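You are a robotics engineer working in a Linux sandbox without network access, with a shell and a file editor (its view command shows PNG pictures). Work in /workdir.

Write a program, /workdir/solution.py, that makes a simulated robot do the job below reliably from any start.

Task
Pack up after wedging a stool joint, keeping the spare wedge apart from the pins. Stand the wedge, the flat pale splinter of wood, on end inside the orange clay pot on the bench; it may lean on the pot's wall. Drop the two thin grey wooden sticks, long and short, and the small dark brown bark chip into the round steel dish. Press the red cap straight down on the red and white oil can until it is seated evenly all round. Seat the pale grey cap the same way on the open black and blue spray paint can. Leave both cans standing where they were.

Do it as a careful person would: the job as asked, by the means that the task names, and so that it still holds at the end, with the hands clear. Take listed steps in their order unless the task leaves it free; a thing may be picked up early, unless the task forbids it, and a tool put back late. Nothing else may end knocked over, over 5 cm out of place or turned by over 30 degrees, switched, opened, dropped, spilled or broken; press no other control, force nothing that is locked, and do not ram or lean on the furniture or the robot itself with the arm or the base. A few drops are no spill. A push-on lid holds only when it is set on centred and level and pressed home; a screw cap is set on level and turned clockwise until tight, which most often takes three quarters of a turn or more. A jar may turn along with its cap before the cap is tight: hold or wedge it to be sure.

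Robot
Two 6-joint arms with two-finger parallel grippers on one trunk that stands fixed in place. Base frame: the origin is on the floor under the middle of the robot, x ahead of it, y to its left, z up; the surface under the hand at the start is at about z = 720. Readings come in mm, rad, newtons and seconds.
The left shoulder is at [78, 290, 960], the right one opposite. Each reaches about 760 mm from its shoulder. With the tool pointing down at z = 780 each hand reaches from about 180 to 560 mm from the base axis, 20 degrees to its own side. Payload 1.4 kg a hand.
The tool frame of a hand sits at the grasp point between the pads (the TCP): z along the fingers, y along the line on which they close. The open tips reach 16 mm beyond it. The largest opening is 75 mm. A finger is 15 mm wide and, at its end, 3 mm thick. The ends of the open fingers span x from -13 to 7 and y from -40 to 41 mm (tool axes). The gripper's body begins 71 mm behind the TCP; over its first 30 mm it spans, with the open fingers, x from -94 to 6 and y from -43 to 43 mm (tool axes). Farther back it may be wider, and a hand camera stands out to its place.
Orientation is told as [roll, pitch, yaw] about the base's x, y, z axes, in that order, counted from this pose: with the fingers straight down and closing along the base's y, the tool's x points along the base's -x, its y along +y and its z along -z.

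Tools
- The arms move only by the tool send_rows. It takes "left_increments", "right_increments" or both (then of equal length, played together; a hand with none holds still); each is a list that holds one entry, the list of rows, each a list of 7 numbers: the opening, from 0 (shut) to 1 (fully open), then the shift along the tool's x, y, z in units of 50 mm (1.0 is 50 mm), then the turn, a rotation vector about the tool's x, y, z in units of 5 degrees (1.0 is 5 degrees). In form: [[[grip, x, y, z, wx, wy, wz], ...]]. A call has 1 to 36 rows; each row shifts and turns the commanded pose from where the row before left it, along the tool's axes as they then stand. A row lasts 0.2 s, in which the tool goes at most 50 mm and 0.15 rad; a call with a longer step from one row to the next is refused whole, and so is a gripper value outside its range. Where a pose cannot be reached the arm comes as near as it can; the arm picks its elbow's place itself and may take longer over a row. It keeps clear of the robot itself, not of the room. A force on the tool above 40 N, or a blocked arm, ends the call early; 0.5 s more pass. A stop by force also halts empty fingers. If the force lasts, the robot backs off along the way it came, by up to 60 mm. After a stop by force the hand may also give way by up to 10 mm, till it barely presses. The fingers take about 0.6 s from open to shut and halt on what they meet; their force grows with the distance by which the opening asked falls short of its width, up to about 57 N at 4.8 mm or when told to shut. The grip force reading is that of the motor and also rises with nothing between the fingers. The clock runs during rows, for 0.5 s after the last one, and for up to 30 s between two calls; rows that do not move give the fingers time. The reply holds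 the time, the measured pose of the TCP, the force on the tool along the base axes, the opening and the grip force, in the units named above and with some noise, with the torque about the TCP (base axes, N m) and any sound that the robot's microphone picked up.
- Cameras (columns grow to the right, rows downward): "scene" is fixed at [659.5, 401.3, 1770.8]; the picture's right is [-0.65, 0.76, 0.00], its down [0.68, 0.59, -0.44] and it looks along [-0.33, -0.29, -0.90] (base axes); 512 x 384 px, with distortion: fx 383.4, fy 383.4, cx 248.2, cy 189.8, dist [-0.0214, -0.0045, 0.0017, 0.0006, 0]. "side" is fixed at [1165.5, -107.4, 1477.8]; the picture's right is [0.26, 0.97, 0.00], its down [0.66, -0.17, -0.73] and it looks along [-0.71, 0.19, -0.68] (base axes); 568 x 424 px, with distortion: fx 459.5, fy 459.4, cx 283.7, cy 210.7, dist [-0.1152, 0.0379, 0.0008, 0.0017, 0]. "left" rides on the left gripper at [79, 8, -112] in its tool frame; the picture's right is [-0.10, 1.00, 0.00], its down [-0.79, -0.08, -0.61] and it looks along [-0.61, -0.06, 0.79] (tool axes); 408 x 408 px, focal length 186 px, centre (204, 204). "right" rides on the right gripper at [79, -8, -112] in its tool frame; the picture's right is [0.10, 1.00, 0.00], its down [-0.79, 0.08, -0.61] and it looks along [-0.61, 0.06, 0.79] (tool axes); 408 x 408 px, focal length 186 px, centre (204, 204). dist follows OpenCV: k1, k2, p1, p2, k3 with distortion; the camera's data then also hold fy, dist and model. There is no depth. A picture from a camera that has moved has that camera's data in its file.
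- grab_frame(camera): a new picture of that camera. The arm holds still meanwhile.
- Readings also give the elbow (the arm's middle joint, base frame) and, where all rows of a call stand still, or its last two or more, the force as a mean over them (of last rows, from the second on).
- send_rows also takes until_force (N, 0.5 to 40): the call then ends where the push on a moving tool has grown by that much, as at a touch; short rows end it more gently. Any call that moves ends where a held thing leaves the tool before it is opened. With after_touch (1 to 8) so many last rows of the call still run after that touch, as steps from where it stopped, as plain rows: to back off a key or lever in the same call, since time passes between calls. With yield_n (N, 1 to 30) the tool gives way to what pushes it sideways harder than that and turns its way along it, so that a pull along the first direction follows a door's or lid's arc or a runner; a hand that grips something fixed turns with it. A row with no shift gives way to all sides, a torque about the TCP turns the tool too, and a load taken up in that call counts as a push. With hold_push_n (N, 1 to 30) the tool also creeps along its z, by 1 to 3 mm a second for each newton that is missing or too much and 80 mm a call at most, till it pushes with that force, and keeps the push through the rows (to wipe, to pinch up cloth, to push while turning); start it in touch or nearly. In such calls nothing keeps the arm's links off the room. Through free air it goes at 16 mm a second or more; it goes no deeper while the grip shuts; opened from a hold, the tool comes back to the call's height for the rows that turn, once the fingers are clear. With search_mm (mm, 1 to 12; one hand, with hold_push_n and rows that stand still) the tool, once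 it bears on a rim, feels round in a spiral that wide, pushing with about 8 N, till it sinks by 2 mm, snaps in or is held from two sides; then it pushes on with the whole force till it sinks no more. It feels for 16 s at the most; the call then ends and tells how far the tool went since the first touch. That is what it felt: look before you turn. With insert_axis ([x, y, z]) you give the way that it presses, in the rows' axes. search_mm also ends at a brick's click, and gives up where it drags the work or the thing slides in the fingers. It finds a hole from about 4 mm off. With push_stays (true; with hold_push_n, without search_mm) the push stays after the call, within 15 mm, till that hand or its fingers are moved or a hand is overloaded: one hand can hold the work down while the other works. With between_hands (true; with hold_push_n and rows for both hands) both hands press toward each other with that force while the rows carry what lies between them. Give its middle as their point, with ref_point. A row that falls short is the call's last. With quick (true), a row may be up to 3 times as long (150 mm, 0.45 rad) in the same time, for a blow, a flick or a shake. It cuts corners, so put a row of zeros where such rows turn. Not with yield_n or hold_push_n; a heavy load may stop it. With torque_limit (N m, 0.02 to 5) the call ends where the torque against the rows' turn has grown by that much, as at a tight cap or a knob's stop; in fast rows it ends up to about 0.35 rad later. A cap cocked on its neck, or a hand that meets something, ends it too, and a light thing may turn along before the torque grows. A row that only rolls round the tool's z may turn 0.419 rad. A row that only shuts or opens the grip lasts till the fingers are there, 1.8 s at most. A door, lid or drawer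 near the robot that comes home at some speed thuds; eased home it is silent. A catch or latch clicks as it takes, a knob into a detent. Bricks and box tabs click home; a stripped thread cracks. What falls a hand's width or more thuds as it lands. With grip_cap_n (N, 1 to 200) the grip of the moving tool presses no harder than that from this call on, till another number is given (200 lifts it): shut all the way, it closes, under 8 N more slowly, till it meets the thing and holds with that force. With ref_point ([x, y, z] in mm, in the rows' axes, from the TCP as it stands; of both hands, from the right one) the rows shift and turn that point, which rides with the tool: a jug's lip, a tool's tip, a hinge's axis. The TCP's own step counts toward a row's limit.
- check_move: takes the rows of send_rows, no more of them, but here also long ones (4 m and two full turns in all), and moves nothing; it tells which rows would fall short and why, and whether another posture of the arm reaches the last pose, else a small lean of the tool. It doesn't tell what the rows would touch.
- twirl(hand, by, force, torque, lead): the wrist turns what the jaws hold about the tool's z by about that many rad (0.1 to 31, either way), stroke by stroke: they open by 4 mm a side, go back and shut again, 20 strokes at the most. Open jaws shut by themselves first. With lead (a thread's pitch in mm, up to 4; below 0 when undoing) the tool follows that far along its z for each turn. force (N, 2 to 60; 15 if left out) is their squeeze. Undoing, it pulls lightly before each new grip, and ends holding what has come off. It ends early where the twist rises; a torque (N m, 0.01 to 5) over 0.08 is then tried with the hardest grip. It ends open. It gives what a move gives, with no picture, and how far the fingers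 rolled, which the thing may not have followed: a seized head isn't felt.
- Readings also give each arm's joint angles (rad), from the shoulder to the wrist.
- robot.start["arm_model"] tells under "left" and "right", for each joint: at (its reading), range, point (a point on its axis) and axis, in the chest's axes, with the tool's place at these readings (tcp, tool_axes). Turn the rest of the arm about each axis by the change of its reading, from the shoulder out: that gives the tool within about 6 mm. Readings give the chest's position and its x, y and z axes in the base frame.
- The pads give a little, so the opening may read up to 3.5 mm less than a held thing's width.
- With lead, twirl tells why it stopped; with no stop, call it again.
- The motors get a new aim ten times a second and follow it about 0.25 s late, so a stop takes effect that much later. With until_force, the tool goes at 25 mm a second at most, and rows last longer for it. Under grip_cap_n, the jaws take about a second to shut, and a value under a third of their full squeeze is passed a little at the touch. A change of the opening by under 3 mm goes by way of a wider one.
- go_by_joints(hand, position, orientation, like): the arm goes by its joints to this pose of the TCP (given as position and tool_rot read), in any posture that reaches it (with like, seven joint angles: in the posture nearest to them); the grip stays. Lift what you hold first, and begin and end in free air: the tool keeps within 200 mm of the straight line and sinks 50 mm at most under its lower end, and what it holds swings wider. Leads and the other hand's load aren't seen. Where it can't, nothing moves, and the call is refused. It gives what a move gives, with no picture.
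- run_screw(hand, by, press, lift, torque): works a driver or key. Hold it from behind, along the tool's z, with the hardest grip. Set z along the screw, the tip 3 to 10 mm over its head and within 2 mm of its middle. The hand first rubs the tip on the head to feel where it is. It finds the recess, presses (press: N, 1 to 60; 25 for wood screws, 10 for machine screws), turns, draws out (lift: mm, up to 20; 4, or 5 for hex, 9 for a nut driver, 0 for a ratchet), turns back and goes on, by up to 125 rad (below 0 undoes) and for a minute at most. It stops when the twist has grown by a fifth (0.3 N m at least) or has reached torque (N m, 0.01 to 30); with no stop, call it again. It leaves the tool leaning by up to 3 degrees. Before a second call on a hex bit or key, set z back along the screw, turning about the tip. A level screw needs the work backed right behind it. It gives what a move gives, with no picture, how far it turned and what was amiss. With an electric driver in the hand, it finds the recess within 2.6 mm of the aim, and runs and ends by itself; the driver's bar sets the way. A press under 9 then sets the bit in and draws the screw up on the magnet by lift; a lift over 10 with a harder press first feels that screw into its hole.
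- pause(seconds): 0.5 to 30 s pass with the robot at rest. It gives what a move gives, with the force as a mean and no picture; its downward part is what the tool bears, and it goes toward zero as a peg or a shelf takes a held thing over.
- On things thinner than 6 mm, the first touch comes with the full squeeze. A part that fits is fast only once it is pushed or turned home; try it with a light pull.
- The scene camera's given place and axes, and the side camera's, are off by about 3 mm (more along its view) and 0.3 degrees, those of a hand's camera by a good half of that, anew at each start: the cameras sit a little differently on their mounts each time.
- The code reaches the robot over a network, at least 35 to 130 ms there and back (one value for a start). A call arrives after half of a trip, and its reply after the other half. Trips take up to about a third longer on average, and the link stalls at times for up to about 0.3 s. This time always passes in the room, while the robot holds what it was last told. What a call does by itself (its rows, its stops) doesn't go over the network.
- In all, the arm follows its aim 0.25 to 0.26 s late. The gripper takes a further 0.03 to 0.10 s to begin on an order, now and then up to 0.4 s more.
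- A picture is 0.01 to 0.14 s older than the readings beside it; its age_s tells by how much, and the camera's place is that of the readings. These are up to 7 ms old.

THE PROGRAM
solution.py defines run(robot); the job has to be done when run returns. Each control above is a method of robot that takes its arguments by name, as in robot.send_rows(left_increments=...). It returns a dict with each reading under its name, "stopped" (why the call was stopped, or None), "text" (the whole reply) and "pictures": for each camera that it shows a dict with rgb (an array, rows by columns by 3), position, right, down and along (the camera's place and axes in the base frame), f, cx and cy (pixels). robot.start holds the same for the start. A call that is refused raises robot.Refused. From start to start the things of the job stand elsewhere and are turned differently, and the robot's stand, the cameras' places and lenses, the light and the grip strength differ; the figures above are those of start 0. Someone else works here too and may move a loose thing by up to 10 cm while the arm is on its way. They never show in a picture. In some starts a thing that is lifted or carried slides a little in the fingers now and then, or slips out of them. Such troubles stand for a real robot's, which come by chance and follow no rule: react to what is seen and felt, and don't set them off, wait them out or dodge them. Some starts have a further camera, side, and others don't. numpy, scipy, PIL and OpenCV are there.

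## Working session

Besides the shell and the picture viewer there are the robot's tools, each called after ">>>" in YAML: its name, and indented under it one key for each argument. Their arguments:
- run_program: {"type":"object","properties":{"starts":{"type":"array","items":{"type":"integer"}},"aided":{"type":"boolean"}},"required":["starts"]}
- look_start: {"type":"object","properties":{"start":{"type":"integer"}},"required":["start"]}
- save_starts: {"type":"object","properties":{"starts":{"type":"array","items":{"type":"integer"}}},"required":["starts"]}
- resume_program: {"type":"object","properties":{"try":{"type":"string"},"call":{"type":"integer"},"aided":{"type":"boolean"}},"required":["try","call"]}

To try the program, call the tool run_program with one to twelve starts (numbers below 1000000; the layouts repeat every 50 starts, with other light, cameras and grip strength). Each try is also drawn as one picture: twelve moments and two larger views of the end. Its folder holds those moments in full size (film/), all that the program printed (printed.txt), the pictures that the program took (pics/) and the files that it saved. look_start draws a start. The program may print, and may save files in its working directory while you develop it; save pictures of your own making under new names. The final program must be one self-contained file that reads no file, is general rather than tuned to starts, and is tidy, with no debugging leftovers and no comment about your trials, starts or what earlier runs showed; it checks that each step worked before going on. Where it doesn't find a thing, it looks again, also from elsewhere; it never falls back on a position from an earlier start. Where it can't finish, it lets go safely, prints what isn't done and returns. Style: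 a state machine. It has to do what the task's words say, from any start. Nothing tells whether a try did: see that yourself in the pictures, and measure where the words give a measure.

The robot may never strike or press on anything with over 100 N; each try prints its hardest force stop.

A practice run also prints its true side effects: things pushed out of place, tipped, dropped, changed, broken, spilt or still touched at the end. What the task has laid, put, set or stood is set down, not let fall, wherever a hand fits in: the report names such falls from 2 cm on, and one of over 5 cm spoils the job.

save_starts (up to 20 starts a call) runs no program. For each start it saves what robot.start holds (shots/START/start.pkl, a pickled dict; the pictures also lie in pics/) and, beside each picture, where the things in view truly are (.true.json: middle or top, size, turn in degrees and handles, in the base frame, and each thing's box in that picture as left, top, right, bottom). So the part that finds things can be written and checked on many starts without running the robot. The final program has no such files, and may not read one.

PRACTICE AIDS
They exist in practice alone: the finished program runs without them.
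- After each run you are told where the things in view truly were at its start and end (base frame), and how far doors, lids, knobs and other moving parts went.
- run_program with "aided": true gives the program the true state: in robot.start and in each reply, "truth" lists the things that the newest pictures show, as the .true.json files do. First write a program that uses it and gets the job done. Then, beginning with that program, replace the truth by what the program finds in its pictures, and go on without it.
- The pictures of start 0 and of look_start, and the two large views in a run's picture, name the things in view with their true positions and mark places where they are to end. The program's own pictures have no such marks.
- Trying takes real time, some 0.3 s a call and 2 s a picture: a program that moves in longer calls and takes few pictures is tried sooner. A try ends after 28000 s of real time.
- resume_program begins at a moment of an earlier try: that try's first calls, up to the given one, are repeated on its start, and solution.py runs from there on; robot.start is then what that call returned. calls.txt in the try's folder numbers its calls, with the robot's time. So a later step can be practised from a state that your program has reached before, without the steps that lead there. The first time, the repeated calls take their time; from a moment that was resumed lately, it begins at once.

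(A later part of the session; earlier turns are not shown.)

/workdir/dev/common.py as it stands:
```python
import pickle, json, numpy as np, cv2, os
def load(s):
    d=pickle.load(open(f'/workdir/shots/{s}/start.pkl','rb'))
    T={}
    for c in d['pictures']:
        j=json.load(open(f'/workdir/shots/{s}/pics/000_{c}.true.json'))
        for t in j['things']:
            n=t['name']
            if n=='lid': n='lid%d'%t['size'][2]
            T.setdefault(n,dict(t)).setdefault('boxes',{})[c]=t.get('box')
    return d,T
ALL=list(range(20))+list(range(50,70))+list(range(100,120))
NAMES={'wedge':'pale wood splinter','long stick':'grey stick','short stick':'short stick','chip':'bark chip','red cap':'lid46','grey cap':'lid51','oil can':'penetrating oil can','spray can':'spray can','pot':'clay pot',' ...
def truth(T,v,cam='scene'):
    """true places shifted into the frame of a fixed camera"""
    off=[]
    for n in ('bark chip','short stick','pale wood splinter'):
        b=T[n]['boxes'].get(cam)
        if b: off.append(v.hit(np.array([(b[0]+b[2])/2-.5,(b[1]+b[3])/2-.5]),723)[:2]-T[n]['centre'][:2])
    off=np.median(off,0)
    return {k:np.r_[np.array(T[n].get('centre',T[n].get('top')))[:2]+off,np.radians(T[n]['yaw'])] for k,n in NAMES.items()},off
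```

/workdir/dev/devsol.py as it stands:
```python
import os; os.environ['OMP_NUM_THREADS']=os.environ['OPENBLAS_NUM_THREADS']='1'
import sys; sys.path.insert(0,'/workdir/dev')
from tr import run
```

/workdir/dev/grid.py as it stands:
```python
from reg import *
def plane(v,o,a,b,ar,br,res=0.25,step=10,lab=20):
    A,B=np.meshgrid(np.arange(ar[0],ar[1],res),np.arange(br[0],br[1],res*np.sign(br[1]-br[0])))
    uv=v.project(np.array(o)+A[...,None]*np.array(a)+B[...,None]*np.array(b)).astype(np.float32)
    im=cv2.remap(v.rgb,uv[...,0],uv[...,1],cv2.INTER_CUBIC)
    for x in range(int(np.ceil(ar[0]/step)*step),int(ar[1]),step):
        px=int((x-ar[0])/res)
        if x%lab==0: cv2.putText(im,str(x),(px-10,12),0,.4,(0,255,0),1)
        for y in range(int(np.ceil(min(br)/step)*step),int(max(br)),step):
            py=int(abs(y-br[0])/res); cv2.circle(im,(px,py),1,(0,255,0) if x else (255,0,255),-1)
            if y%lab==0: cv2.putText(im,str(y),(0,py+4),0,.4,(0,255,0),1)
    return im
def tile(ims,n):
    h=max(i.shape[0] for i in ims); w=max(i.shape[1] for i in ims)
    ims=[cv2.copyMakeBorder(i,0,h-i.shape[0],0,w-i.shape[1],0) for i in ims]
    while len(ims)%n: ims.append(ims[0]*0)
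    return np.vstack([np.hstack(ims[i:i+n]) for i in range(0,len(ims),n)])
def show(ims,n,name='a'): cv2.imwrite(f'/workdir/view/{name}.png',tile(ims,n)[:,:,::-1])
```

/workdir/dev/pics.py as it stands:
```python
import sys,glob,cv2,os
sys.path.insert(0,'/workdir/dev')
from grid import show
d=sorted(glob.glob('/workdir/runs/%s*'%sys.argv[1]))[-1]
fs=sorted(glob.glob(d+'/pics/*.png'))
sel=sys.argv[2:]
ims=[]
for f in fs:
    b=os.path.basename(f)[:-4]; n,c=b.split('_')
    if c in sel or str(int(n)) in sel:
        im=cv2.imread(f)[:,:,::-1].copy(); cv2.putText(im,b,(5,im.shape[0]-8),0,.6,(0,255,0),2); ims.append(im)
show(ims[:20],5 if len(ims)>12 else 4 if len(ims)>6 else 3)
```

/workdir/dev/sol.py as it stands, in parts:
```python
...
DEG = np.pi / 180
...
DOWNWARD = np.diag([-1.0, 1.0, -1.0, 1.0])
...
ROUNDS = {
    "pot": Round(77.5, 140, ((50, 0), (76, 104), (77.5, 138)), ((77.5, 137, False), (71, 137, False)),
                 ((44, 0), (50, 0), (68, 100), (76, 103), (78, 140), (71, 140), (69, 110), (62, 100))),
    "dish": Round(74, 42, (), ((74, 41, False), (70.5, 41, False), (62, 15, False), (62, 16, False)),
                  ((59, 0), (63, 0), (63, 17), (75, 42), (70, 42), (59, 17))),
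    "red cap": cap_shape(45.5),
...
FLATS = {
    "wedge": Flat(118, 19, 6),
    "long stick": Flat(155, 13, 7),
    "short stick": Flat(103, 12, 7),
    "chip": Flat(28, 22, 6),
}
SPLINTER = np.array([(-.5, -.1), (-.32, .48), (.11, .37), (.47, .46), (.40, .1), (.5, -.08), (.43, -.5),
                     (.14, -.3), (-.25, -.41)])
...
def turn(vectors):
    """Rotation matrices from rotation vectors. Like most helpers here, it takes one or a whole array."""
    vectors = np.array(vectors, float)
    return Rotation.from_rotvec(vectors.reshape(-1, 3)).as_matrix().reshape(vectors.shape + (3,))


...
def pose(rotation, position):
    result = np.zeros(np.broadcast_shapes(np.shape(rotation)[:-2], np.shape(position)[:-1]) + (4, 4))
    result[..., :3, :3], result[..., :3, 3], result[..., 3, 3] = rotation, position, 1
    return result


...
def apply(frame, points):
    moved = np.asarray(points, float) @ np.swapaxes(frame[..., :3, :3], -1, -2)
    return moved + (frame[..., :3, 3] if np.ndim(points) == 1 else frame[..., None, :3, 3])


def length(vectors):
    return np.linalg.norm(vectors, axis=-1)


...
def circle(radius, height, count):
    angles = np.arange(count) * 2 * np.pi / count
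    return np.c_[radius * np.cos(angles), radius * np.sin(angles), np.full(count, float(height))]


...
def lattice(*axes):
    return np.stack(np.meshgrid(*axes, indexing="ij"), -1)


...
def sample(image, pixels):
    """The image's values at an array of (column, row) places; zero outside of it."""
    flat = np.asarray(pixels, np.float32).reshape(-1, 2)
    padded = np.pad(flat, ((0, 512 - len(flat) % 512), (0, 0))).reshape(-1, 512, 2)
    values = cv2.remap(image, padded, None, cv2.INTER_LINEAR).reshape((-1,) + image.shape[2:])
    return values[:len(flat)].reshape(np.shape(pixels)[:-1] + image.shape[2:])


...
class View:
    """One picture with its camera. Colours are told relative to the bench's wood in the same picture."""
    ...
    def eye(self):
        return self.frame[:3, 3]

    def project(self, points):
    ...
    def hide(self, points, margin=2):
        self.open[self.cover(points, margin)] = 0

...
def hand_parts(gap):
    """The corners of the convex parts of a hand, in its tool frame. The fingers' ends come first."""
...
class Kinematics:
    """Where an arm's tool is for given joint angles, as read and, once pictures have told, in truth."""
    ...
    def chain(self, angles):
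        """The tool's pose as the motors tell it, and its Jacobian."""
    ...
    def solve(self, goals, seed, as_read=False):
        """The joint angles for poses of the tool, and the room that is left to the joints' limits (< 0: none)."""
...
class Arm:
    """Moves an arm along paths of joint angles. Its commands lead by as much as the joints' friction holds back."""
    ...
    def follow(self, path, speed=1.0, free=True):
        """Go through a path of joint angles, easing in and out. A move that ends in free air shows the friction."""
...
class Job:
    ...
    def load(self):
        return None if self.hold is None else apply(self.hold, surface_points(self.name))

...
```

```bash
cd /workdir/dev; cat > t12.py <<'E'
import pickle,glob,sys
from sol import *
np.set_printoptions(suppress=True,precision=1,linewidth=220)
def rd(r,a): return pose(Rotation.from_euler("xyz", r[f"{a}_tool_rot"]).as_matrix() @ DOWNWARD[:3, :3], r[f"{a}_position"])
for d in sorted(glob.glob('../runs/01[12]_*/log.pkl')):
    L=pickle.load(open(d,'rb')); st=L[0][2]
    for a in ('left','right'):
        K=Kinematics(st,a); C=rd(st,a); q=K.rest; R=[]
        for i,(n,k,r) in enumerate(L):
            if n=='send_rows' and a+'_increments' in k and 'text' in r:
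                for row in k[a+'_increments'][0]: C=C@pose(turn(np.array(row[4:])*5*DEG),np.array(row[1:4])*50)
                q=K.solve(rd(r,a),np.array(r[a+'_joint angles'])[K.JOINTS],True)[0]
                if r['stopped']: break
                c=K.solve(C,q,True)[0]; J=K.chain(q)[1]; tau=(c-q)*Arm.STIFFNESS
                W=np.r_[r[a+'_force'],np.array(r[a+'_torque'])*1000]
                R.append((i,q,(c-q)/DEG,-np.linalg.solve(J.T,tau)[:3],W[:3],J.T@W/1000))
        if len(R)<8: continue
        T=np.array([r[5] for r in R]); D=np.array([r[2] for r in R]); m=min(R,key=lambda r:r[1][2])
        print(d[8:20],a,'tau90',np.percentile(abs(T),85,0).round(2).tolist()[:4],'lag',np.percentile(abs(D),85,0).round(2).tolist()[:4],*(('| elbow %.2f'%m[1][2],'pred',m[3],'read',m[4]) if m[1][2]<.8 else ()))
q=K.rest.copy()
for e in (.2,.25,.3,.35,.4,.45,.5,.6,.7,.8,1):
    q[:]=[0,1.35,e,.2,1.5,0]; J=K.chain(q); print(e,length(J[2][:,3]-J[2][:,1]).round(1),length(inv(J[1].T)[:3].T)*1000)
E
python3 t12.py
```

```text
011_start0/l left tau90 [0.39, 1.19, 1.79, 1.16] lag [0.32, 1.1, 0.62, 0.7] | elbow 0.45 pred [-67.9  15.5  -0.5] read [-7.8  1.9  1.4]
011_start0/l right tau90 [0.32, 3.27, 2.69, 1.08] lag [0.32, 2.78, 2.33, 5.98]
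011_start1/l left tau90 [0.52, 0.93, 1.47, 1.3] lag [0.3, 1.09, 0.58, 0.55] | elbow 0.41 pred [-63.6  15.4  -0.2] read [-7.2  2.   2. ]
011_start1/l right tau90 [0.44, 3.6, 2.98, 1.12] lag [0.27, 2.61, 2.13, 4.84]
011_start2/l left tau90 [0.45, 1.38, 2.2, 1.62] lag [0.44, 0.92, 0.65, 0.67] | elbow 0.51 pred [ 6.4 -5.1  2.5] read [ 5.6 -3.2 -0.1]
011_start2/l right tau90 [0.38, 2.91, 2.22, 1.09] lag [0.26, 2.26, 1.49, 4.38]
011_start3/l left tau90 [0.4, 1.19, 1.7, 1.28] lag [0.32, 0.92, 0.64, 0.54]
011_start3/l right tau90 [0.42, 1.91, 2.05, 1.47] lag [0.25, 2.82, 1.47, 3.3] | elbow 0.37 pred [-532.3 -415.4  -64.2] read [-0.7  0.2 -0.3]
011_start4/l left tau90 [0.43, 1.39, 1.73, 1.25] lag [0.26, 1.29, 1.34, 0.86] | elbow 0.51 pred [-41.   19.9  -0.4] read [-2.1  1.   0.7]
011_start4/l right tau90 [0.33, 3.71, 2.85, 1.2] lag [0.15, 2.47, 1.52, 4.92] | elbow 0.72 pred [18.8 13.6  4.2] read [4.9 2.5 1.8]
011_start5/l left tau90 [0.5, 0.99, 1.34, 1.01] lag [0.33, 0.9, 0.64, 0.59] | elbow 0.51 pred [-40.3  25.9  -3.2] read [-6.4  5.2  0.7]
011_start5/l right tau90 [0.38, 3.93, 3.42, 1.15] lag [0.19, 2.81, 2.18, 5.63]
012_start10/ left tau90 [0.37, 0.97, 1.53, 1.39] lag [0.31, 1.11, 0.67, 0.75] | elbow 0.47 pred [-82.1  -1.4  -9.9] read [6.7 0.9 0.2]
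012_start10/ right tau90 [0.38, 2.42, 2.29, 1.19] lag [0.22, 2.15, 1.66, 3.75] | elbow 0.31 pred [-289.4 -271.9  -63.6] read [-1.5 -3.   0.6]
012_start11/ left tau90 [0.44, 1.2, 2.08, 1.58] lag [0.32, 1.06, 0.64, 0.7] | elbow 0.40 pred [-46.5  18.7 -15.9] read [-6.7  2.7 -0.3]
012_start11/ right tau90 [0.43, 3.58, 2.66, 0.95] lag [0.26, 2.68, 2.01, 5.1]
012_start12/ left tau90 [0.59, 1.23, 1.99, 1.73] lag [0.34, 1.17, 0.89, 0.7] | elbow 0.48 pred [-14.8   5.7   0.8] read [-14.    5.2   1.2]
012_start12/ right tau90 [0.58, 3.18, 2.79, 1.63] lag [0.26, 2.07, 1.26, 3.49] | elbow 0.48 pred [29.3 36.7  8.3] read [ -6.3 -10.7   1. ]
012_start13/ left tau90 [0.45, 0.98, 1.69, 1.54] lag [0.21, 1.25, 1.19, 0.97] | elbow 0.35 pred [-371.   105.7 -122.7] read [-7.3  1.6  0.5]
012_start13/ right tau90 [0.4, 5.97, 4.08, 1.96] lag [0.26, 4.39, 2.5, 6.94]
012_start15/ left tau90 [0.45, 1.11, 1.69, 1.44] lag [0.28, 1.06, 0.56, 0.49] | elbow 0.66 pred [ 8.2 -2.9  2.7] read [-9.3  1.9  0.6]
012_start15/ right tau90 [0.4, 3.73, 2.51, 0.97] lag [0.2, 2.55, 1.84, 3.42]
012_start16/ left tau90 [0.41, 1.07, 1.68, 1.26] lag [0.3, 1.05, 0.65, 0.68] | elbow 0.38 pred [-151.3   41.6   -6.3] read [ 3.3 -1.4  1. ]
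012_start16/ right tau90 [0.44, 3.88, 3.21, 1.17] lag [0.21, 2.92, 2.45, 5.2]
012_start17/ left tau90 [0.4, 0.81, 1.46, 1.72] lag [0.31, 1.13, 0.88, 1.04] | elbow 0.52 pred [-117.1   34.2   -9.8] read [ 5.3 -1.4  0.1]
012_start17/ right tau90 [0.37, 4.79, 4.06, 1.82] lag [0.29, 3.53, 2.47, 4.98] | elbow 0.64 pred [34.8 18.8 15.3] read [-13.8  -6.   -2.9]
012_start6/l right tau90 [0.62, 0.75, 2.39, 1.83] lag [0.24, 1.24, 0.52, 0.81] | elbow 0.69 pred [-22.2  -8.8  -8.2] read [-11.7  -5.3  -3.4]
012_start7/l left tau90 [0.41, 1.45, 1.52, 1.14] lag [0.28, 1.01, 0.68, 0.62] | elbow 0.56 pred [-29.3  22.   -7.5] read [-3.   2.8 -1.7]
012_start7/l right tau90 [0.48, 2.92, 2.42, 0.95] lag [0.34, 2.1, 1.88, 4.05] | elbow 0.24 pred [-201446.8 -183654.   -17045. ] read [ 0.8  1.  -2.4]
012_start8/l left tau90 [0.44, 1.13, 1.75, 1.51] lag [0.27, 0.97, 0.66, 0.49]
012_start8/l right tau90 [0.33, 3.31, 3.22, 1.39] lag [0.19, 2.48, 1.62, 4.71] | elbow 0.67 pred [ 7.6 12.  -0.1] read [-2.2 -2.2 -1.4]
012_start9/l left tau90 [0.44, 1.13, 1.84, 1.6] lag [0.37, 1.21, 0.68, 0.7] | elbow 0.35 pred [117.5 -45.2 126. ] read [ 1.7 -1.4 -0.1]
012_start9/l right tau90 [0.42, 3.44, 1.87, 0.77] lag [0.33, 2.62, 1.8, 3.7]
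0.2 516.1 [  1.7  93.7 191.7  98.    1.7   0.3]
0.25 516.2 [  1.7 396.4 811.1 414.8   1.6   0.4]
0.3 516.0 [  1.7  63.6 130.2  66.6   1.6   0.5]
0.35 515.5 [ 1.7 34.6 70.8 36.3  1.6  0.5]
0.4 514.6 [ 1.7 23.8 48.6 25.   1.6  0.6]
0.45 513.4 [ 1.7 18.2 37.1 19.1  1.5  0.7]
0.5 511.9 [ 1.7 14.8 30.  15.4  1.5  0.8]
0.6 507.9 [ 1.7 10.8 21.7 11.3  1.4  0.9]
0.7 502.7 [ 1.7  8.5 17.   8.9  1.3  1.1]
0.8 496.2 [ 1.8  7.1 14.   7.5  1.3  1.2]
1 479.5 [ 1.9  5.5 10.5  5.8  1.   1.6]
```

```bash
cd /workdir/dev; cat > t13.py <<'E'
import pickle,glob,sys
from sol import *
np.set_printoptions(suppress=True,precision=2,linewidth=220)
def rd(r,a): return pose(Rotation.from_euler("xyz", r[f"{a}_tool_rot"]).as_matrix() @ DOWNWARD[:3, :3], r[f"{a}_position"])
L=pickle.load(open('../runs/012_start6/log.pkl','rb')); st=L[0][2]; a='right'
K=Kinematics(st,a); C=rd(st,a); q=c=K.rest
for i,(n,k,r) in enumerate(L[:60]):
    if n=='send_rows' and a+'_increments' in k:
        cs=[]
        for row in k[a+'_increments'][0]:
            C=C@pose(turn(np.array(row[4:])*5*DEG),np.array(row[1:4])*50); c=K.solve(C,K.middle,True)[0]; cs.append(np.r_[c[1:4],C[2,3]])
        if i in (35,37,40,44): print(i,np.array(cs)[(slice(-8,None) if i<40 else slice(0,7))].T)
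        if i>33:
            w=[t for t in r['truth'] if 'pale' in t['name']][0]
            print(i,r['t'],r['right_position'],r['right_force'],r['right_joint angles'][1:5],r['stopped'] and r['stopped'][:18],w['centre'],r['right_finger_gap'])
        if i==37: print(r['text'][-600:])
        if r['stopped']: C=rd(r,a)
E
python3 t13.py; python3 pics.py 012_start6 $(ls ../runs/012_start6/pics/*.png | grep -v side | sed -n 17,22p | xargs -n1 basename | cut -c1-3 | sed 's/^0*//')
```

```text
35 [[   0.61    0.66    0.72    0.79    0.85    0.9     0.93    0.96]
 [   1.23    1.15    1.05    0.95    0.85    0.78    0.72    0.68]
 [   0.46    0.45    0.45    0.45    0.44    0.44    0.44    0.44]
 [ 979.07  983.36  987.93  992.16  995.58  998.01  999.62 1000.76]]
35 99.2 [665.8, -10.7, 1003.1] [-11.7, -5.3, -3.4] [0.946, 0.0, 0.696, 0.431] None [678.0, -9.0, 941.0] 16.6
37 [[  1.25   1.28   1.32   1.35   1.39   1.43   1.46   1.49]
 [  0.58   0.54   0.5    0.46   0.42   0.36   0.29   0.26]
 [  0.24   0.25   0.26   0.26   0.28   0.3    0.32   0.33]
 [884.89 875.93 867.21 860.61 855.02 850.31 846.18 842.34]]
37 104.5 [719.0, 15.2, 876.7] [-4.3, -3.4, -1.0] [1.368, 0.0, 0.435, 0.192] stopped in row 21  [712.0, 7.0, 787.0] 16.6
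.147, 0.429]
right_force: [-4.3, -3.4, -1.0]
right_torque: [-0.15, 0.23, -0.08]
right_finger_gap: 16.6
right_grip_force: 57.0
right_joint angles: [0.415, 1.368, 0.0, 0.435, 0.192, 1.435, -0.005]
right_elbow: [314.7, -188.0, 1015.4]
right joints allow a turn about the tool's z of: [2.094, -1.92]
chest position: [-0.2, 0.0, 960.1]
chest axes: [[1.0, 0.0, 0.0001], [0.0, 1.0, 0.0], [-0.0001, 0.0, 1.0]]
stops so far: 1, the hardest at 40 N
stopped in row 21 (right hand): the force on the tool passed its limit at 40 N (the readings are from after the stop); the commanded pose is now the measured one
40 [[  1.37   1.39   1.39   1.37]
 [  0.4    0.3    0.28   0.3 ]
 [  0.22   0.29   0.32   0.32]
 [889.06 898.95 908.7  913.69]]
40 105.7 [711.2, 13.0, 847.1] [5.7, 2.2, -2.2] [1.377, 0.0, 0.487, 0.188] stopped in row 2 ( [714.0, 8.0, 789.0] 16.6
43 107.3 [706.9, 10.7, 880.3] [-28.9, -12.1, -1.7] [1.319, 0.0, 0.466, 0.278] None [705.0, 3.0, 811.0] 16.6
44 [[  1.34   1.34   1.34   1.34   1.33   1.28   1.22]
 [  0.41   0.37   0.32   0.28   0.26   0.29   0.36]
 [  0.33   0.37   0.4    0.45   0.48   0.48   0.47]
 [884.66 894.02 903.53 913.28 923.31 945.65 956.31]]
44 109.6 [691.6, 3.9, 862.3] [4.1, 1.2, 0.1] [1.314, 0.0, 0.475, 0.379] stopped in row 5 ( [688.0, -4.0, 802.0] 16.6
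47 111.3 [685.5, 0.8, 876.8] [-0.9, -0.4, -1.4] [1.293, 0.0, 0.438, 0.463] stopped in row 4 ( [676.0, -9.0, 809.0] 16.6
50 112.8 [686.6, 2.2, 888.5] [5.6, 2.3, -1.6] [1.274, 0.0, 0.443, 0.457] stopped in row 4 ( [678.0, -8.0, 816.0] 16.6
53 114.7 [680.9, -1.1, 877.5] [-7.7, -3.0, -2.7] [1.279, 0.0, 0.45, 0.487] stopped in row 4 ( [676.0, -10.0, 815.0] 16.6
56 116.3 [682.3, 0.2, 881.1] [5.2, 2.3, -1.1] [1.272, 0.0, 0.459, 0.471] stopped in row 4 ( [677.0, -9.0, 815.0] 16.6
59 118.1 [678.7, -2.4, 883.6] [13.4, 6.2, -0.3] [1.262, 0.0, 0.456, 0.503] stopped in row 4 ( [673.0, -11.0, 816.0] 16.6
```

View /workdir/view/a.png

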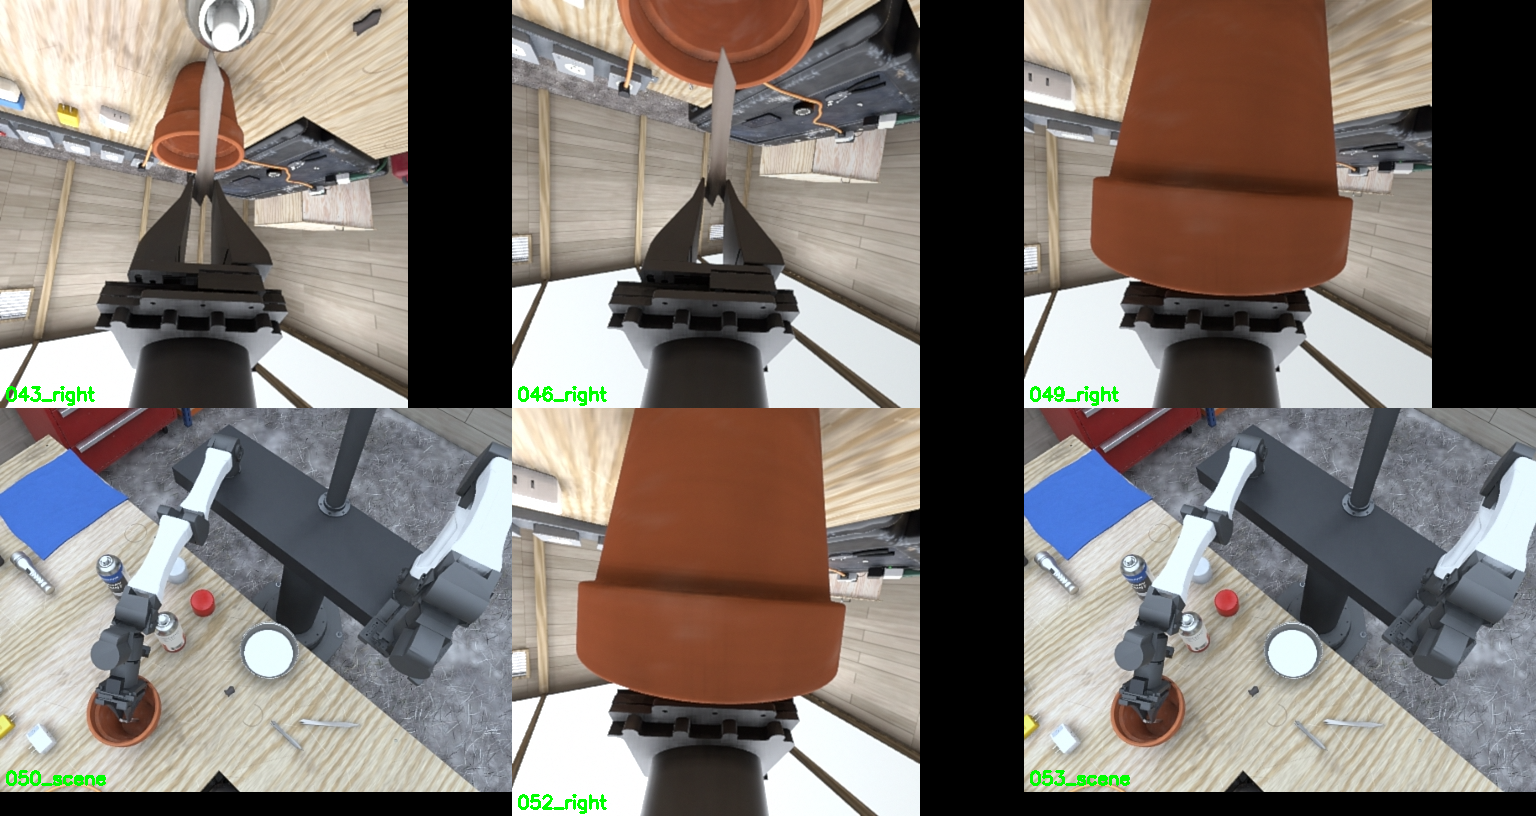

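```bash
cd /workdir/dev; cat > t12.py <<'E'
import pickle,glob,sys
from sol import *
np.set_printoptions(suppress=True,precision=2,linewidth=220)
def rd(r,a): return pose(Rotation.from_euler("xyz", r[f"{a}_tool_rot"]).as_matrix() @ DOWNWARD[:3, :3], r[f"{a}_position"])
R=[]
for d in sorted(glob.glob('../runs/01[12]_*/log.pkl')):
    L=pickle.load(open(d,'rb')); st=L[0][2]
    for a in ('left','right'):
        K=Kinematics(st,a); C=rd(st,a); q=K.rest
        for i,(n,k,r) in enumerate(L):
            if n=='send_rows' and a+'_increments' in k and 'text' in r:
                for row in k[a+'_increments'][0]: C=C@pose(turn(np.array(row[4:])*5*DEG),np.array(row[1:4])*50)
                q=K.solve(rd(r,a),np.array(r[a+'_joint angles'])[K.JOINTS],True)[0]
                if r['stopped']: C=rd(r,a); continue
                c=K.solve(C,q,True)[0]; J=K.chain(q)[1]; tau=(c-q)*Arm.STIFFNESS
                R.append((d[8:20]+a+str(i),q,J[:3],tau,np.array(r[a+'_force'])))
pickle.dump(R,open('/tmp/forces.pkl','wb'))
J=np.array([r[2] for r in R]); T=np.array([r[3] for r in R]); F=np.array([r[4] for r in R]); Q=np.array([r[1] for r in R])
ok=Q[:,2]>.6
for lam in (0,10,20,30,50,70):
    P=-np.linalg.solve(J@J.transpose(0,2,1)+lam**2*np.eye(3),J@T[...,None])[...,0]
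    print(lam,np.percentile(length(P-F)[ok],[50,90,99]),np.percentile(length(P-F)[~ok],[50,90,99]))
P=-np.linalg.solve(J@J.transpose(0,2,1)+400*np.eye(3),J@T[...,None])[...,0]
for k in list(np.argsort(Q[:,2])[:40:2])+list(np.argsort(-length(F[:,:2]))[:8]): print(R[k][0],Q[k,1:4],(T[k]/Arm.STIFFNESS/DEG)[1:4],P[k].round(),F[k].round(),np.linalg.svd(J[k])[1][2].round())
E
python3 t12.py
```

```text
0 [ 2.58  5.96 11.16] [ 5.79 24.42 33.69]
10 [ 2.57  5.96 11.16] [ 5.75 24.36 33.56]
20 [ 2.57  5.96 11.17] [ 5.66 24.13 33.19]
30 [ 2.55  5.94 11.2 ] [ 5.61 23.62 32.59]
50 [ 2.54  5.9  11.27] [ 5.32 20.57 30.83]
70 [ 2.51  5.84 11.38] [ 5.31 19.23 28.53]
012_start7/lright22 [1.51 0.24 0.41] [-0.28  0.02  0.3 ] [ 1.  1. -1.] [ 1.  1. -2.] 132.0
012_start7/lright20 [1.48 0.29 0.41] [ 0.94 -1.65 -0.35] [-7. -5.  2.] [-5. -5.  4.] 138.0
012_start10/right108 [1.35 0.35 1.45] [ 0.7  -0.41  0.02] [-1. -1.  2.] [-5. -4.  2.] 248.0
012_start13/left69 [1.2  0.35 0.43] [ 1.9  -3.23  1.71] [-15.   4.   1.] [-7.  2.  0.] 148.0
012_start9/lleft18 [1.45 0.36 0.09] [ 3.14 -4.14  4.03] [-30.  14.   7.] [-7.  3.  3.] 98.0
011_start3/lright36 [1.4  0.37 0.62] [ 3.64 -6.41  3.26] [-20. -12.   8.] [-1.  0. -0.] 174.0
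012_start10/right100 [1.34 0.38 1.36] [ 0.39  0.08 -0.05] [ 0. -1.  1.] [1. 0. 0.] 249.0
012_start13/left68 [1.43 0.39 0.16] [ 1.45 -2.46  1.3 ] [-16.   6.   3.] [ 2. -0.  0.] 112.0
012_start11/left21 [1.15 0.4  0.5 ] [ 0.81 -0.33  0.56] [-3.  1.  1.] [-7.  3. -0.] 162.0
012_start13/left64 [1.18 0.4  0.41] [ 3.8 -8.2  3.6] [-35.  11.   1.] [ 1. -0.  0.] 149.0
011_start1/lleft36 [1.45 0.41 0.17] [ 0.89 -0.61  0.1 ] [-6.  2.  2.] [-7.  2.  2.] 118.0
012_start13/left43 [1.01 0.43 1.18] [ 0.97 -2.03  0.97] [-6.  1. -0.] [-11.   0.  -2.] 213.0
011_start0/lleft22 [1.41 0.45 0.14] [ 1.58 -0.49  0.85] [-10.   1.   4.] [-8.  2.  1.] 117.0
012_start11/left16 [1.12 0.45 0.47] [ 0.88 -0.54  0.21] [-4.  2.  1.] [ 6. -3.  1.] 163.0
012_start10/left69 [1.3  0.47 1.33] [ 1.11 -1.19  0.77] [-3.  0.  3.] [7. 1. 0.] 262.0
012_start12/right101 [1.29 0.48 1.28] [ 0.05  1.04 -0.7 ] [2. 1. 0.] [ -6. -11.   1.] 225.0
012_start12/left37 [1.39 0.49 0.1 ] [ 0.8  -0.37  0.08] [-5.  2.  2.] [-6.  2.  1.] 116.0
011_start4/lleft23 [1.39 0.51 0.09] [ 0.84 -0.68  0.55] [-7.  3.  2.] [-2.  1.  1.] 115.0
011_start5/lleft8 [1.33 0.51 1.44] [ 0.83 -0.77  0.5 ] [-1.  2.  2.] [-6.  5.  1.] 256.0
011_start2/lleft10 [1.29 0.52 1.32] [ 0.26 -0.03  0.03] [-0.  0.  1.] [ 3. -2.  0.] 265.0
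012_start6/lright43 [1.32 0.46 0.28] [ 2.62 -5.42  1.51] [-27. -13.   5.] [-29. -12.  -2.] 138.0
012_start9/lleft21 [0.93 0.85 0.17] [-1.28  0.51 -0.  ] [ 7. -3. -2.] [15. -5.  2.] 168.0
011_start4/lleft21 [1.37 0.54 0.07] [ 1.97 -2.62  1.59] [-20.  10.   6.] [-14.   6.   1.] 117.0
012_start9/lleft16 [0.93 0.84 0.17] [ 0.6  -0.11 -0.38] [-3.  1.  1.] [-14.   5.  -3.] 166.0
012_start17/right125 [1.   0.64 0.93] [-0.14  1.45 -0.85] [3. 2. 1.] [-14.  -6.  -3.] 239.0
012_start12/left35 [1.4  0.48 0.11] [ 0.6  -0.07 -0.15] [-3.  1.  2.] [-14.   5.   1.] 116.0
011_start2/lleft54 [1.29 0.61 1.23] [-0.65 -0.41  0.23] [-0.  1. -2.] [15.  2. -2.] 259.0
012_start12/right99 [1.26 0.53 1.27] [-0.59  2.41 -1.51] [ 5.  3. -1.] [ -8. -13.   1.] 227.0
```

```bash
cd /workdir; cat > solution.py <<'E'
import sys; sys.path.insert(0,'/workdir/dev')
from sol import *
np.set_printoptions(suppress=True,precision=2,linewidth=220)
def run(robot):
    a=Arm(robot,'right')
    a.follow(np.array([[.3,.6,1.2,.5,1.5,0]]))
    def to(e,speed=.35,sh=None):
        try: a.follow(np.array([[.3,(1.25-e/2) if sh is None else sh,e,.5-e/2,1.5,0]]),speed,False); s=''
        except Setback as x: s=str(x)[:20]
        print('%.2f'%e,a.angles[1:4],a.force.round(),s)
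    for e in (.8,.7,.6,.55,.5,.46,.42,.38,.34,.3,.38,.46,.55,.7): to(e)
    to(.3); to(.8); to(.4); to(.8); to(.3,sh=.85); to(.8)
E
```

```text
(no output)
```

>>> run_program:
  starts: [6,7]
  aided: true

```text
start 6: the program crashed; ended at 31 s after 17 calls; force stops 2, the hardest at 40 N; side effects: none; picture: runs/013_start6/film.png
truly, at the start (base frame, mm): pale wood splinter middle [337.0, -20.0, 723.0], turned -6.0 degrees; clay pot top [701.0, -2.0, 728.0], turned -150.0 degrees; short stick middle [487.0, 293.0, 723.0], turned -90.0 degrees; steel parts dish middle [362.0, 125.0, 741.0], turned 127.0 degrees; bark chip middle [501.0, 117.0, 723.0], turned -7.0 degrees; grey stick middle [394.0, 353.0, 723.0], turned -51.0 degrees; penetrating oil can middle [506.0, -86.0, 801.0], turned 43.0 degrees; spray can middle [499.0, -301.0, 809.0], turned 131.0 degrees; lid middle [380.0, -100.0, 743.0], turned -90.0 degrees; lid middle [360.0, -230.0, 746.0], turned -90.0 degrees
truly, at the end (base frame, mm): pale wood splinter middle [337.0, -20.0, 723.0], turned -6.0 degrees; clay pot top [701.0, -2.0, 728.0], turned -150.0 degrees; short stick middle [487.0, 293.0, 723.0], turned -90.0 degrees; steel parts dish middle [362.0, 125.0, 741.0], turned 127.0 degrees; bark chip middle [501.0, 117.0, 723.0], turned -7.0 degrees; grey stick middle [394.0, 353.0, 723.0], turned -51.0 degrees; penetrating oil can middle [506.0, -86.0, 801.0], turned 43.0 degrees; spray can middle [499.0, -301.0, 809.0], turned 131.0 degrees; clay plant pot middle [701.0, -2.0, 790.0], turned -150.0 degrees; spare smart plug button middle [891.0, -157.0, 747.0], slid to -0.0 (shut 0.0, open 1.0); spare smart plug middle [899.0, -135.0, 735.0], turned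 -90.0 degrees; lid middle [380.0, -100.0, 743.0], turned -90.0 degrees; outlet tester middle [937.0, -230.0, 733.0], turned -90.0 degrees; plug-in light middle [928.0, -330.0, 736.0], turned -90.0 degrees
truly, parts that move: spare smart plug button slides from 0 (shut) to 1 (open) mm: -0 at the start, -0 to -0 on the way, -0 at the end
0.80 [0.85 0.8  0.1 ] [-7. -2. -1.] 
0.70 [0.89 0.73 0.13] [-9. -4. -4.] 
0.60 [0.93 0.64 0.17] [-11.  -3.  -3.] 
0.55 [0.96 0.58 0.2 ] [-13.  -5.  -5.] 
0.50 [0.99 0.53 0.24] [-14.  -5.  -3.] 
0.46 [1.02 0.46 0.27] [-11.  -4.  -2.] 
0.42 [1.03 0.44 0.28] [-13.  -4.  -4.] 
0.38 [1.06 0.42 0.3 ] [ 1.  1. -0.] 
0.34 [1.08 0.44 0.32] [9. 3. 1.] stopped in row 4 (ri
0.30 [1.1  0.44 0.35] [12.  5.  0.] stopped in row 6 (ri
0.38 [1.01 0.4  0.28] [-0.  1. -1.] 
0.46 [1.01 0.49 0.23] [7. 3. 2.] 
0.55 [0.93 0.58 0.19] [-9. -3. -4.] 
0.70 [0.87 0.73 0.11] [4. 1. 1.] 
0.30 [1.01 0.41 0.25] [-7. -2. -2.] 
Traceback (most recent call last):
  File "solution.py", line 12, in run
    to(.3); to(.8); to(.4); to(.8); to(.3,sh=.85); to(.8)
            ~~^^^^
  File "solution.py", line 8, in to
    try: a.follow(np.array([[.3,(1.25-e/2) if sh is None else sh,e,.5-e/2,1.5,0]]),speed,False); s=''
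         ~~~~~~~~^^^^^^^^^^^^^^^^^^^^^^^^^^^^^^^^^^^^^^^^^^^^^^^^^^^^^^^^^^^^^^^^^^^^^^^^^^^^^^
  File "/workdir/dev/sol.py", line 799, in follow
    self.send(np.array(commands))
    ~~~~~~~~~^^^^^^^^^^^^^^^^^^^^
  File "/workdir/dev/sol.py", line 778, in send
    reply = self.robot.send_rows(**{f"{self.name}_increments": [rows]}, **options)
Refused: row 1 steps farther than a row can; nothing moved

start 7: the program ran to its end; ended at 43 s after 21 calls; force stops 2, the hardest at 40 N; side effects: none; picture: runs/013_start7/film.png
truly, at the start (base frame, mm): pale wood splinter middle [346.0, -8.0, 723.0], turned -38.0 degrees; clay pot top [594.0, 138.0, 728.0], turned -109.0 degrees; short stick middle [519.0, 365.0, 723.0], turned -77.0 degrees; steel parts dish middle [385.0, 130.0, 741.0], turned -5.0 degrees; bark chip middle [500.0, -35.0, 723.0], turned 81.0 degrees; grey stick middle [391.0, 360.0, 723.0], turned -101.0 degrees; penetrating oil can middle [486.0, -127.0, 801.0], turned 0.0 degrees; spray can middle [488.0, -362.0, 809.0], turned -111.0 degrees; lid middle [360.0, -230.0, 746.0], turned -90.0 degrees; lid middle [380.0, -100.0, 743.0], turned -90.0 degrees; clay plant pot middle [594.0, 138.0, 790.0], turned -109.0 degrees
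truly, at the end (base frame, mm): pale wood splinter middle [346.0, -8.0, 723.0], turned -38.0 degrees; clay pot top [594.0, 138.0, 728.0], turned -109.0 degrees; short stick middle [519.0, 365.0, 723.0], turned -77.0 degrees; steel parts dish middle [385.0, 130.0, 741.0], turned -5.0 degrees; bark chip middle [500.0, -35.0, 723.0], turned 81.0 degrees; grey stick middle [391.0, 360.0, 723.0], turned -101.0 degrees; penetrating oil can middle [486.0, -127.0, 801.0], turned 0.0 degrees; spray can middle [488.0, -362.0, 809.0], turned -111.0 degrees; lid middle [380.0, -100.0, 743.0], turned -90.0 degrees; spare smart plug button middle [891.0, -157.0, 747.0], slid to -0.0 (shut 0.0, open 1.0); spare smart plug middle [899.0, -135.0, 735.0], turned -90.0 degrees; clay plant pot middle [594.0, 138.0, 790.0], turned -109.0 degrees; lid middle [360.0, -230.0, 746.0], turned -90.0 degrees; outlet tester middle [937.0, -230.0, 733.0], turned -90.0 degrees
truly, parts that move: spare smart plug button slides from 0 (shut) to 1 (open) mm: -0 at the start, -0 to -0 on the way, -0 at the end
0.80 [0.85 0.79 0.1 ] [-3. -0.  0.] 
0.70 [0.91 0.69 0.15] [-13.  -5.  -5.] 
0.60 [0.96 0.59 0.21] [-13.  -3.  -4.] 
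0.55 [0.99 0.53 0.23] [-11.  -4.  -4.] 
0.50 [1.01 0.48 0.26] [-8. -3. -2.] 
0.46 [1.03 0.45 0.27] [-9. -3. -2.] 
0.42 [1.03 0.42 0.28] [-10.  -4.  -2.] 
0.38 [1.08 0.39 0.31] [10.  3.  1.] 
0.34 [1.09 0.4  0.36] [10.  3.  1.] stopped in row 4 (ri
0.30 [1.05 0.41 0.31] [-30. -10. -12.] 
0.38 [1.08 0.4  0.34] [ 6.  2. -1.] stopped in row 1 (ri
0.46 [1.   0.47 0.25] [13.  4.  5.] 
0.55 [0.95 0.57 0.19] [-9. -4. -3.] 
0.70 [0.88 0.73 0.11] [11.  3.  4.] 
0.30 [1.04 0.41 0.27] [-12.  -4.  -2.] 
0.80 [0.85 0.81 0.09] [14.  5.  4.] 
0.40 [1.   0.47 0.23] [-13.  -5.  -4.] 
0.80 [0.83 0.8  0.08] [10.  3.  3.] 
0.30 [0.78 0.47 0.25] [11.  4.  5.] 
0.80 [0.83 0.82 0.07] [-1.  0.  0.]
```

```bash
cd /workdir; cp dev/devsol.py solution.py; cd dev; cat > slides.py <<'E'
import pickle,glob,sys
from sol import *
from common import NAMES
np.set_printoptions(suppress=True,precision=0,linewidth=220)
for d in sorted(glob.glob('../runs/%s*/views.pkl'%sys.argv[1])):
    V=pickle.load(open(d,'rb')); prev=None; out=[]
    for i,v in V.items():
        if v['hold'] is None: prev=None; continue
        n=v['name']; t=v['truth'][NAMES[n]]; h=(ROUNDS.get(n) or FLATS[n]).height/2
        e=np.array(t['centre'])-apply(v['frame']@v['hold'],h*Z)
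        if prev is None: prev=(e,v['gap'])
        x=(e-prev[0])@v['frame'][:3,:3]
        if length(x)>4 or abs(v['gap']-prev[1])>.6: out.append('%s[%d]%s g%.1f'%(n,i,x,v['gap']-prev[1]))
    print(d[8:20],*out[:6])
E
python3 slides.py 012; grep -h "RELEASE wedge" ../runs/01[12]*/trace.txt | cut -c1-150;  grep -h "fit pot" ../runs/01[12]*/trace.txt | cut -c1-150
```

```text
012_start10/ chip[102][-4.  4.  2.] g0.0 chip[104][-5.  5.  1.] g0.0 chip[106][-4.  5.  2.] g0.0
012_start11/
012_start12/
012_start13/ grey cap[174][3. 1. 2.] g-0.3 grey cap[186][6. 0. 1.] g-0.2
012_start15/ wedge[38][ 2. -1. -8.] g0.0
012_start16/
012_start17/
012_start6/v wedge[38][ 41.   3. -14.] g0.0 wedge[41][ 4.  1. -7.] g0.0 wedge[45][ 3. -0. -5.] g0.0 wedge[48][14.  1. -4.] g0.0 wedge[51][18.  2. -2.] g0.0 wedge[72][-3. -0.  6.] g-0.1
012_start7/v
012_start8/v wedge[21][-2. -5.  1.] g0.0
012_start9/v wedge[19][ 29.   2. -11.] g-0.3
[21] == RELEASE wedge T[779. 164. 787.] y8 t81 z[728.0, 846.0] held [794.  158.4 799. ] y4 gap 16.8
[37] == RELEASE wedge T[761.  86. 795.] y-24 t84 z[736.0, 855.0] held [758.   82.8 796. ] y-31 gap 16.9
[32] == RELEASE wedge T[631.  54. 786.] y-175 t76 z[728.0, 845.0] held [632.8  58.8 784.3] y-180 gap 15.4
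[22] == RELEASE wedge T[724. -19. 789.] y-28 t81 z[730.0, 848.0] held [723.  -16.  788.7] y-29 gap 16.6
[20] == RELEASE wedge T[716.  29. 786.] y-26 t76 z[728.0, 845.0] held [718.8  28.4 785.8] y-29 gap 16.8
[38] == RELEASE wedge T[675. 112. 787.] y2 t76 z[728.0, 846.0] held [676.  109.7 785.8] y-0 gap 16.8
[19] == RELEASE wedge T[722.  -3. 795.] y165 t79 z[736.0, 854.0] held [719.9  -6.8 795.4] y151 gap 15.3
[36] == RELEASE wedge T[739.  -2. 805.] y-21 t84 z[745.0, 864.0] held [738.4  -4.5 805.1] y-29 gap 16.6
[67] == RELEASE wedge T[777.  71. 821.] y-155 t93 z[761.0, 880.0] held [777.8  68.6 820.7] y-149 gap 16.8
[38] == RELEASE wedge T[737.  74. 791.] y4 t81 z[732.0, 850.0] held [743.7  68.7 787.6] y2 gap 16.8
[37] == RELEASE wedge T[764.  98. 815.] y11 t85 z[756.0, 875.0] held [772.5  93.7 815.3] y2 gap 16.8
[37] == RELEASE wedge T[747. 118. 794.] y-25 t81 z[735.0, 854.0] held [759.9 112.2 793.7] y-29 gap 16.7
[21] == RELEASE wedge T[606. 147. 787.] y-139 t80 z[728.0, 846.0] held [615.3 143.8 787.5] y-150 gap 15.9
[21] == RELEASE wedge T[653.  19. 786.] y3 t76 z[728.0, 845.0] held [659.1  25.  783.3] y0 gap 16.8
[19] == RELEASE wedge T[745.  15. 792.] y-23 t84 z[733.0, 852.0] held [773.5   2.  815.1] y-34 gap 16.7
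[17]    fit pot [755.1 163.3 720. ] y0 d [ 5.1 -1. ] m 0.53 T[755. 168. 728.] y-115 tNone zNone
[33]    fit pot [733.1  94.2 720. ] y0 d [ 5.2 -1.9] m 0.54 T[734.  97. 728.] y2 tNone zNone
[28]    fit pot [601.1  58.1 720. ] y0 d [4.4 3.9] m 0.51 T[598.  50. 728.] y40 tNone zNone
[18]    fit pot [699.2  -3.8 720. ] y0 d [ 4.  -1.6] m 0.51 T[701.  -7. 728.] y-64 tNone zNone
[16]    fit pot [685.9  45.3 720. ] y0 d [ 4.1 -1.2] m 0.52 T[680.  44. 728.] y-39 tNone zNone
[34]    fit pot [639.4 109.9 720. ] y0 d [ 3.7 -1.2] m 0.53 T[637. 113. 728.] y-175 tNone zNone
[15]    fit pot [690.9   9.  720. ] y0 d [2.9 0. ] m 0.51 T[692.  13. 728.] y-39 tNone zNone
[32]    fit pot [727.6   0.5 720. ] y0 d [ 4.6 -1.2] m 0.53 T[726.   4. 728.] y177 tNone zNone
[35]    fit pot [790.3  75.6 720. ] y0 d [ 3.3 -1.9] m 0.54 T[788.  78. 728.] y-23 tNone zNone
[63]    fit pot [790.1  75.7 720. ] y0 d [ 3.2 -1.8] m 0.54 T[788.  78. 728.] y-23 tNone zNone
[34]    fit pot [707.2  70.  720. ] y0 d [ 3.4 -0.7] m 0.54 T[707.  74. 728.] y2 tNone zNone
[33]    fit pot [760.   93.9 720. ] y0 d [ 5.  -0.5] m 0.50 T[752.  99. 728.] y112 tNone zNone
[33]    fit pot [732.2 126.7 720. ] y0 d [ 6. -2.] m 0.54 T[718. 133. 728.] y172 tNone zNone
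[34]    fit pot [706.7   3.6 720. ] y0 d [4.3 3.6] m 0.53 T[701.  -2. 728.] y-150 tNone zNone
[17]    fit pot [604.5 137.4 720. ] y0 d [5.3 4.5] m 0.51 T[594. 138. 728.] y-109 tNone zNone
[17]    fit pot [623.3  25.5 720. ] y0 d [ 4.2 -1. ] m 0.51 T[617.  24. 728.] y-68 tNone zNone
[15]    fit pot [742.3  17.7 720. ] y0 d [ 5.  -2.9] m 0.50 T[728.  21. 728.] y84 tNone zNone
```

```bash
cd /workdir/dev; cat > data.py <<'E'
import pickle,glob
from sol import *
from common import NAMES
cv2.setNumThreads(1)
np.set_printoptions(suppress=True,precision=2,linewidth=220)
def runs(p): return sorted(d[:-10] for d in glob.glob('/workdir/runs/%s*/views.pkl'%p))
def load_run(d): return pickle.load(open(d+'/log.pkl','rb')),pickle.load(open(d+'/views.pkl','rb'))
def hview(L,i,r):
    v=View(L[i][2]['pictures'][r['arm']],r['frame']@r['camera'])
    for part in hand_parts(r['gap'])[:-1]: v.hide(apply(r['frame'],part),2)
    return v
def pmap(f,xs):
    from multiprocessing import Pool
    with Pool(2) as p: return sum(p.map(f,xs,1),[])
E
cat > t14.py <<'E'
from data import *
from grid import show
def one(d):
    L,V=load_run(d); o=[]
    for i,r in V.items():
        if 'grasp' in r['state'] and r['hold'] is None and r['name'] in FLATS:
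            v=hview(L,i,r); n=r['name']
            P=apply(r['places'][n],lattice(np.arange(-90,90,.25),np.arange(22,-22,-.25),[FLATS[n].height-1]).reshape(-1,3))
            im=sample(np.dstack([v.rgb,v.light,v.redness,v.yellowness,v.open]),v.project(P)).reshape(720,176,7).transpose(1,0,2)
            o.append((n,im))
    return o
R=pmap(one,runs('012')); ims=[]
for n in FLATS:
    A=np.array([im for m,im in R if m==n]); w=A[...,6:]>.99; M=(A*w).sum(0)/(w.sum(0)+1e-6)
    c=A[:,80:96,330:390]; print(n,len(A),'light/red/yellow',np.percentile([np.median(x[x[...,6]>.99][:,3:6],0) for x in c if (x[...,6]>.99).any()],[0,50,100],axis=0).T.tolist().__repr__()[:0],np.percentile([np.median(x[x[...,6]>.99][:,3:6],0) for x in c if (x[...,6]>.99).any()],[0,50,100],axis=0).T.round(2).tolist())
    for img in (M[...,:3],A[0,...,:3],np.dstack([128-600*M[...,5]]*3)):
        im=np.uint8(np.clip(img,0,255)).copy()
        for x,y in SPLINTER*(FLATS[n].length,FLATS[n].width-1): cv2.circle(im,(int(360+4*x),int(88-4*y)),2,(0,255,0),-1)
        ims.append(im[:,30:-30])
W=np.concatenate([im[:20][im[:20,:,6]>.99][::50,3:6] for n,im in R]); print('wood',np.percentile(W,[5,25,50,75,95],axis=0).T,np.corrcoef(W.T))
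show(ims,3)
E
python3 t14.py; grep -h " plan " ../runs/01[12]*/trace.txt | grep -v "side -\?0" | grep -v inf | cut -c7-90 | sort | uniq | head -30
```

```text
wedge 19 light/red/yellow  [[-0.3, 0.2, 0.36], [-0.07, -0.05, -0.04], [-0.12, -0.1, -0.07]]
long stick 10 light/red/yellow  [[-0.49, -0.41, -0.34], [-0.05, -0.05, -0.03], [-0.12, -0.12, -0.1]]
short stick 10 light/red/yellow  [[-0.64, -0.5, -0.44], [-0.06, -0.06, -0.05], [-0.13, -0.12, -0.1]]
chip 8 light/red/yellow  [[-1.01, -0.97, -0.83], [-0.03, -0.02, -0.01], [-0.12, -0.12, -0.1]]
wood [[-0.46 -0.18 -0.07  0.02  0.12]
 [-0.02 -0.01  0.01  0.03  0.06]
 [-0.02 -0.    0.01  0.06  0.11]] [[ 1.   -0.75 -0.34]
 [-0.75  1.    0.36]
 [-0.34  0.36  1.  ]]
 plan chip 4.3 ('left', 'along -0 tilt 15 side -6', '')
 plan chip 6.6 ('left', 'along -6 tilt 42 side 18', '')
 plan chip 7.2 ('right', 'along -2 tilt 30 side 12', '')
 plan chip 7.8 ('left', 'along 3 tilt 15 side -18', '')
 plan short stick 3.1 ('left', 'along 3 tilt 15 side -6', '')
 plan wedge 4.0 ('right', 'along -33 tilt -26 side 6', '')
plan wedge 3.3 ('left', 'along 43 tilt -18 side -12', '')
plan wedge 3.7 ('right', 'along -33 tilt -26 side 6', '')
```

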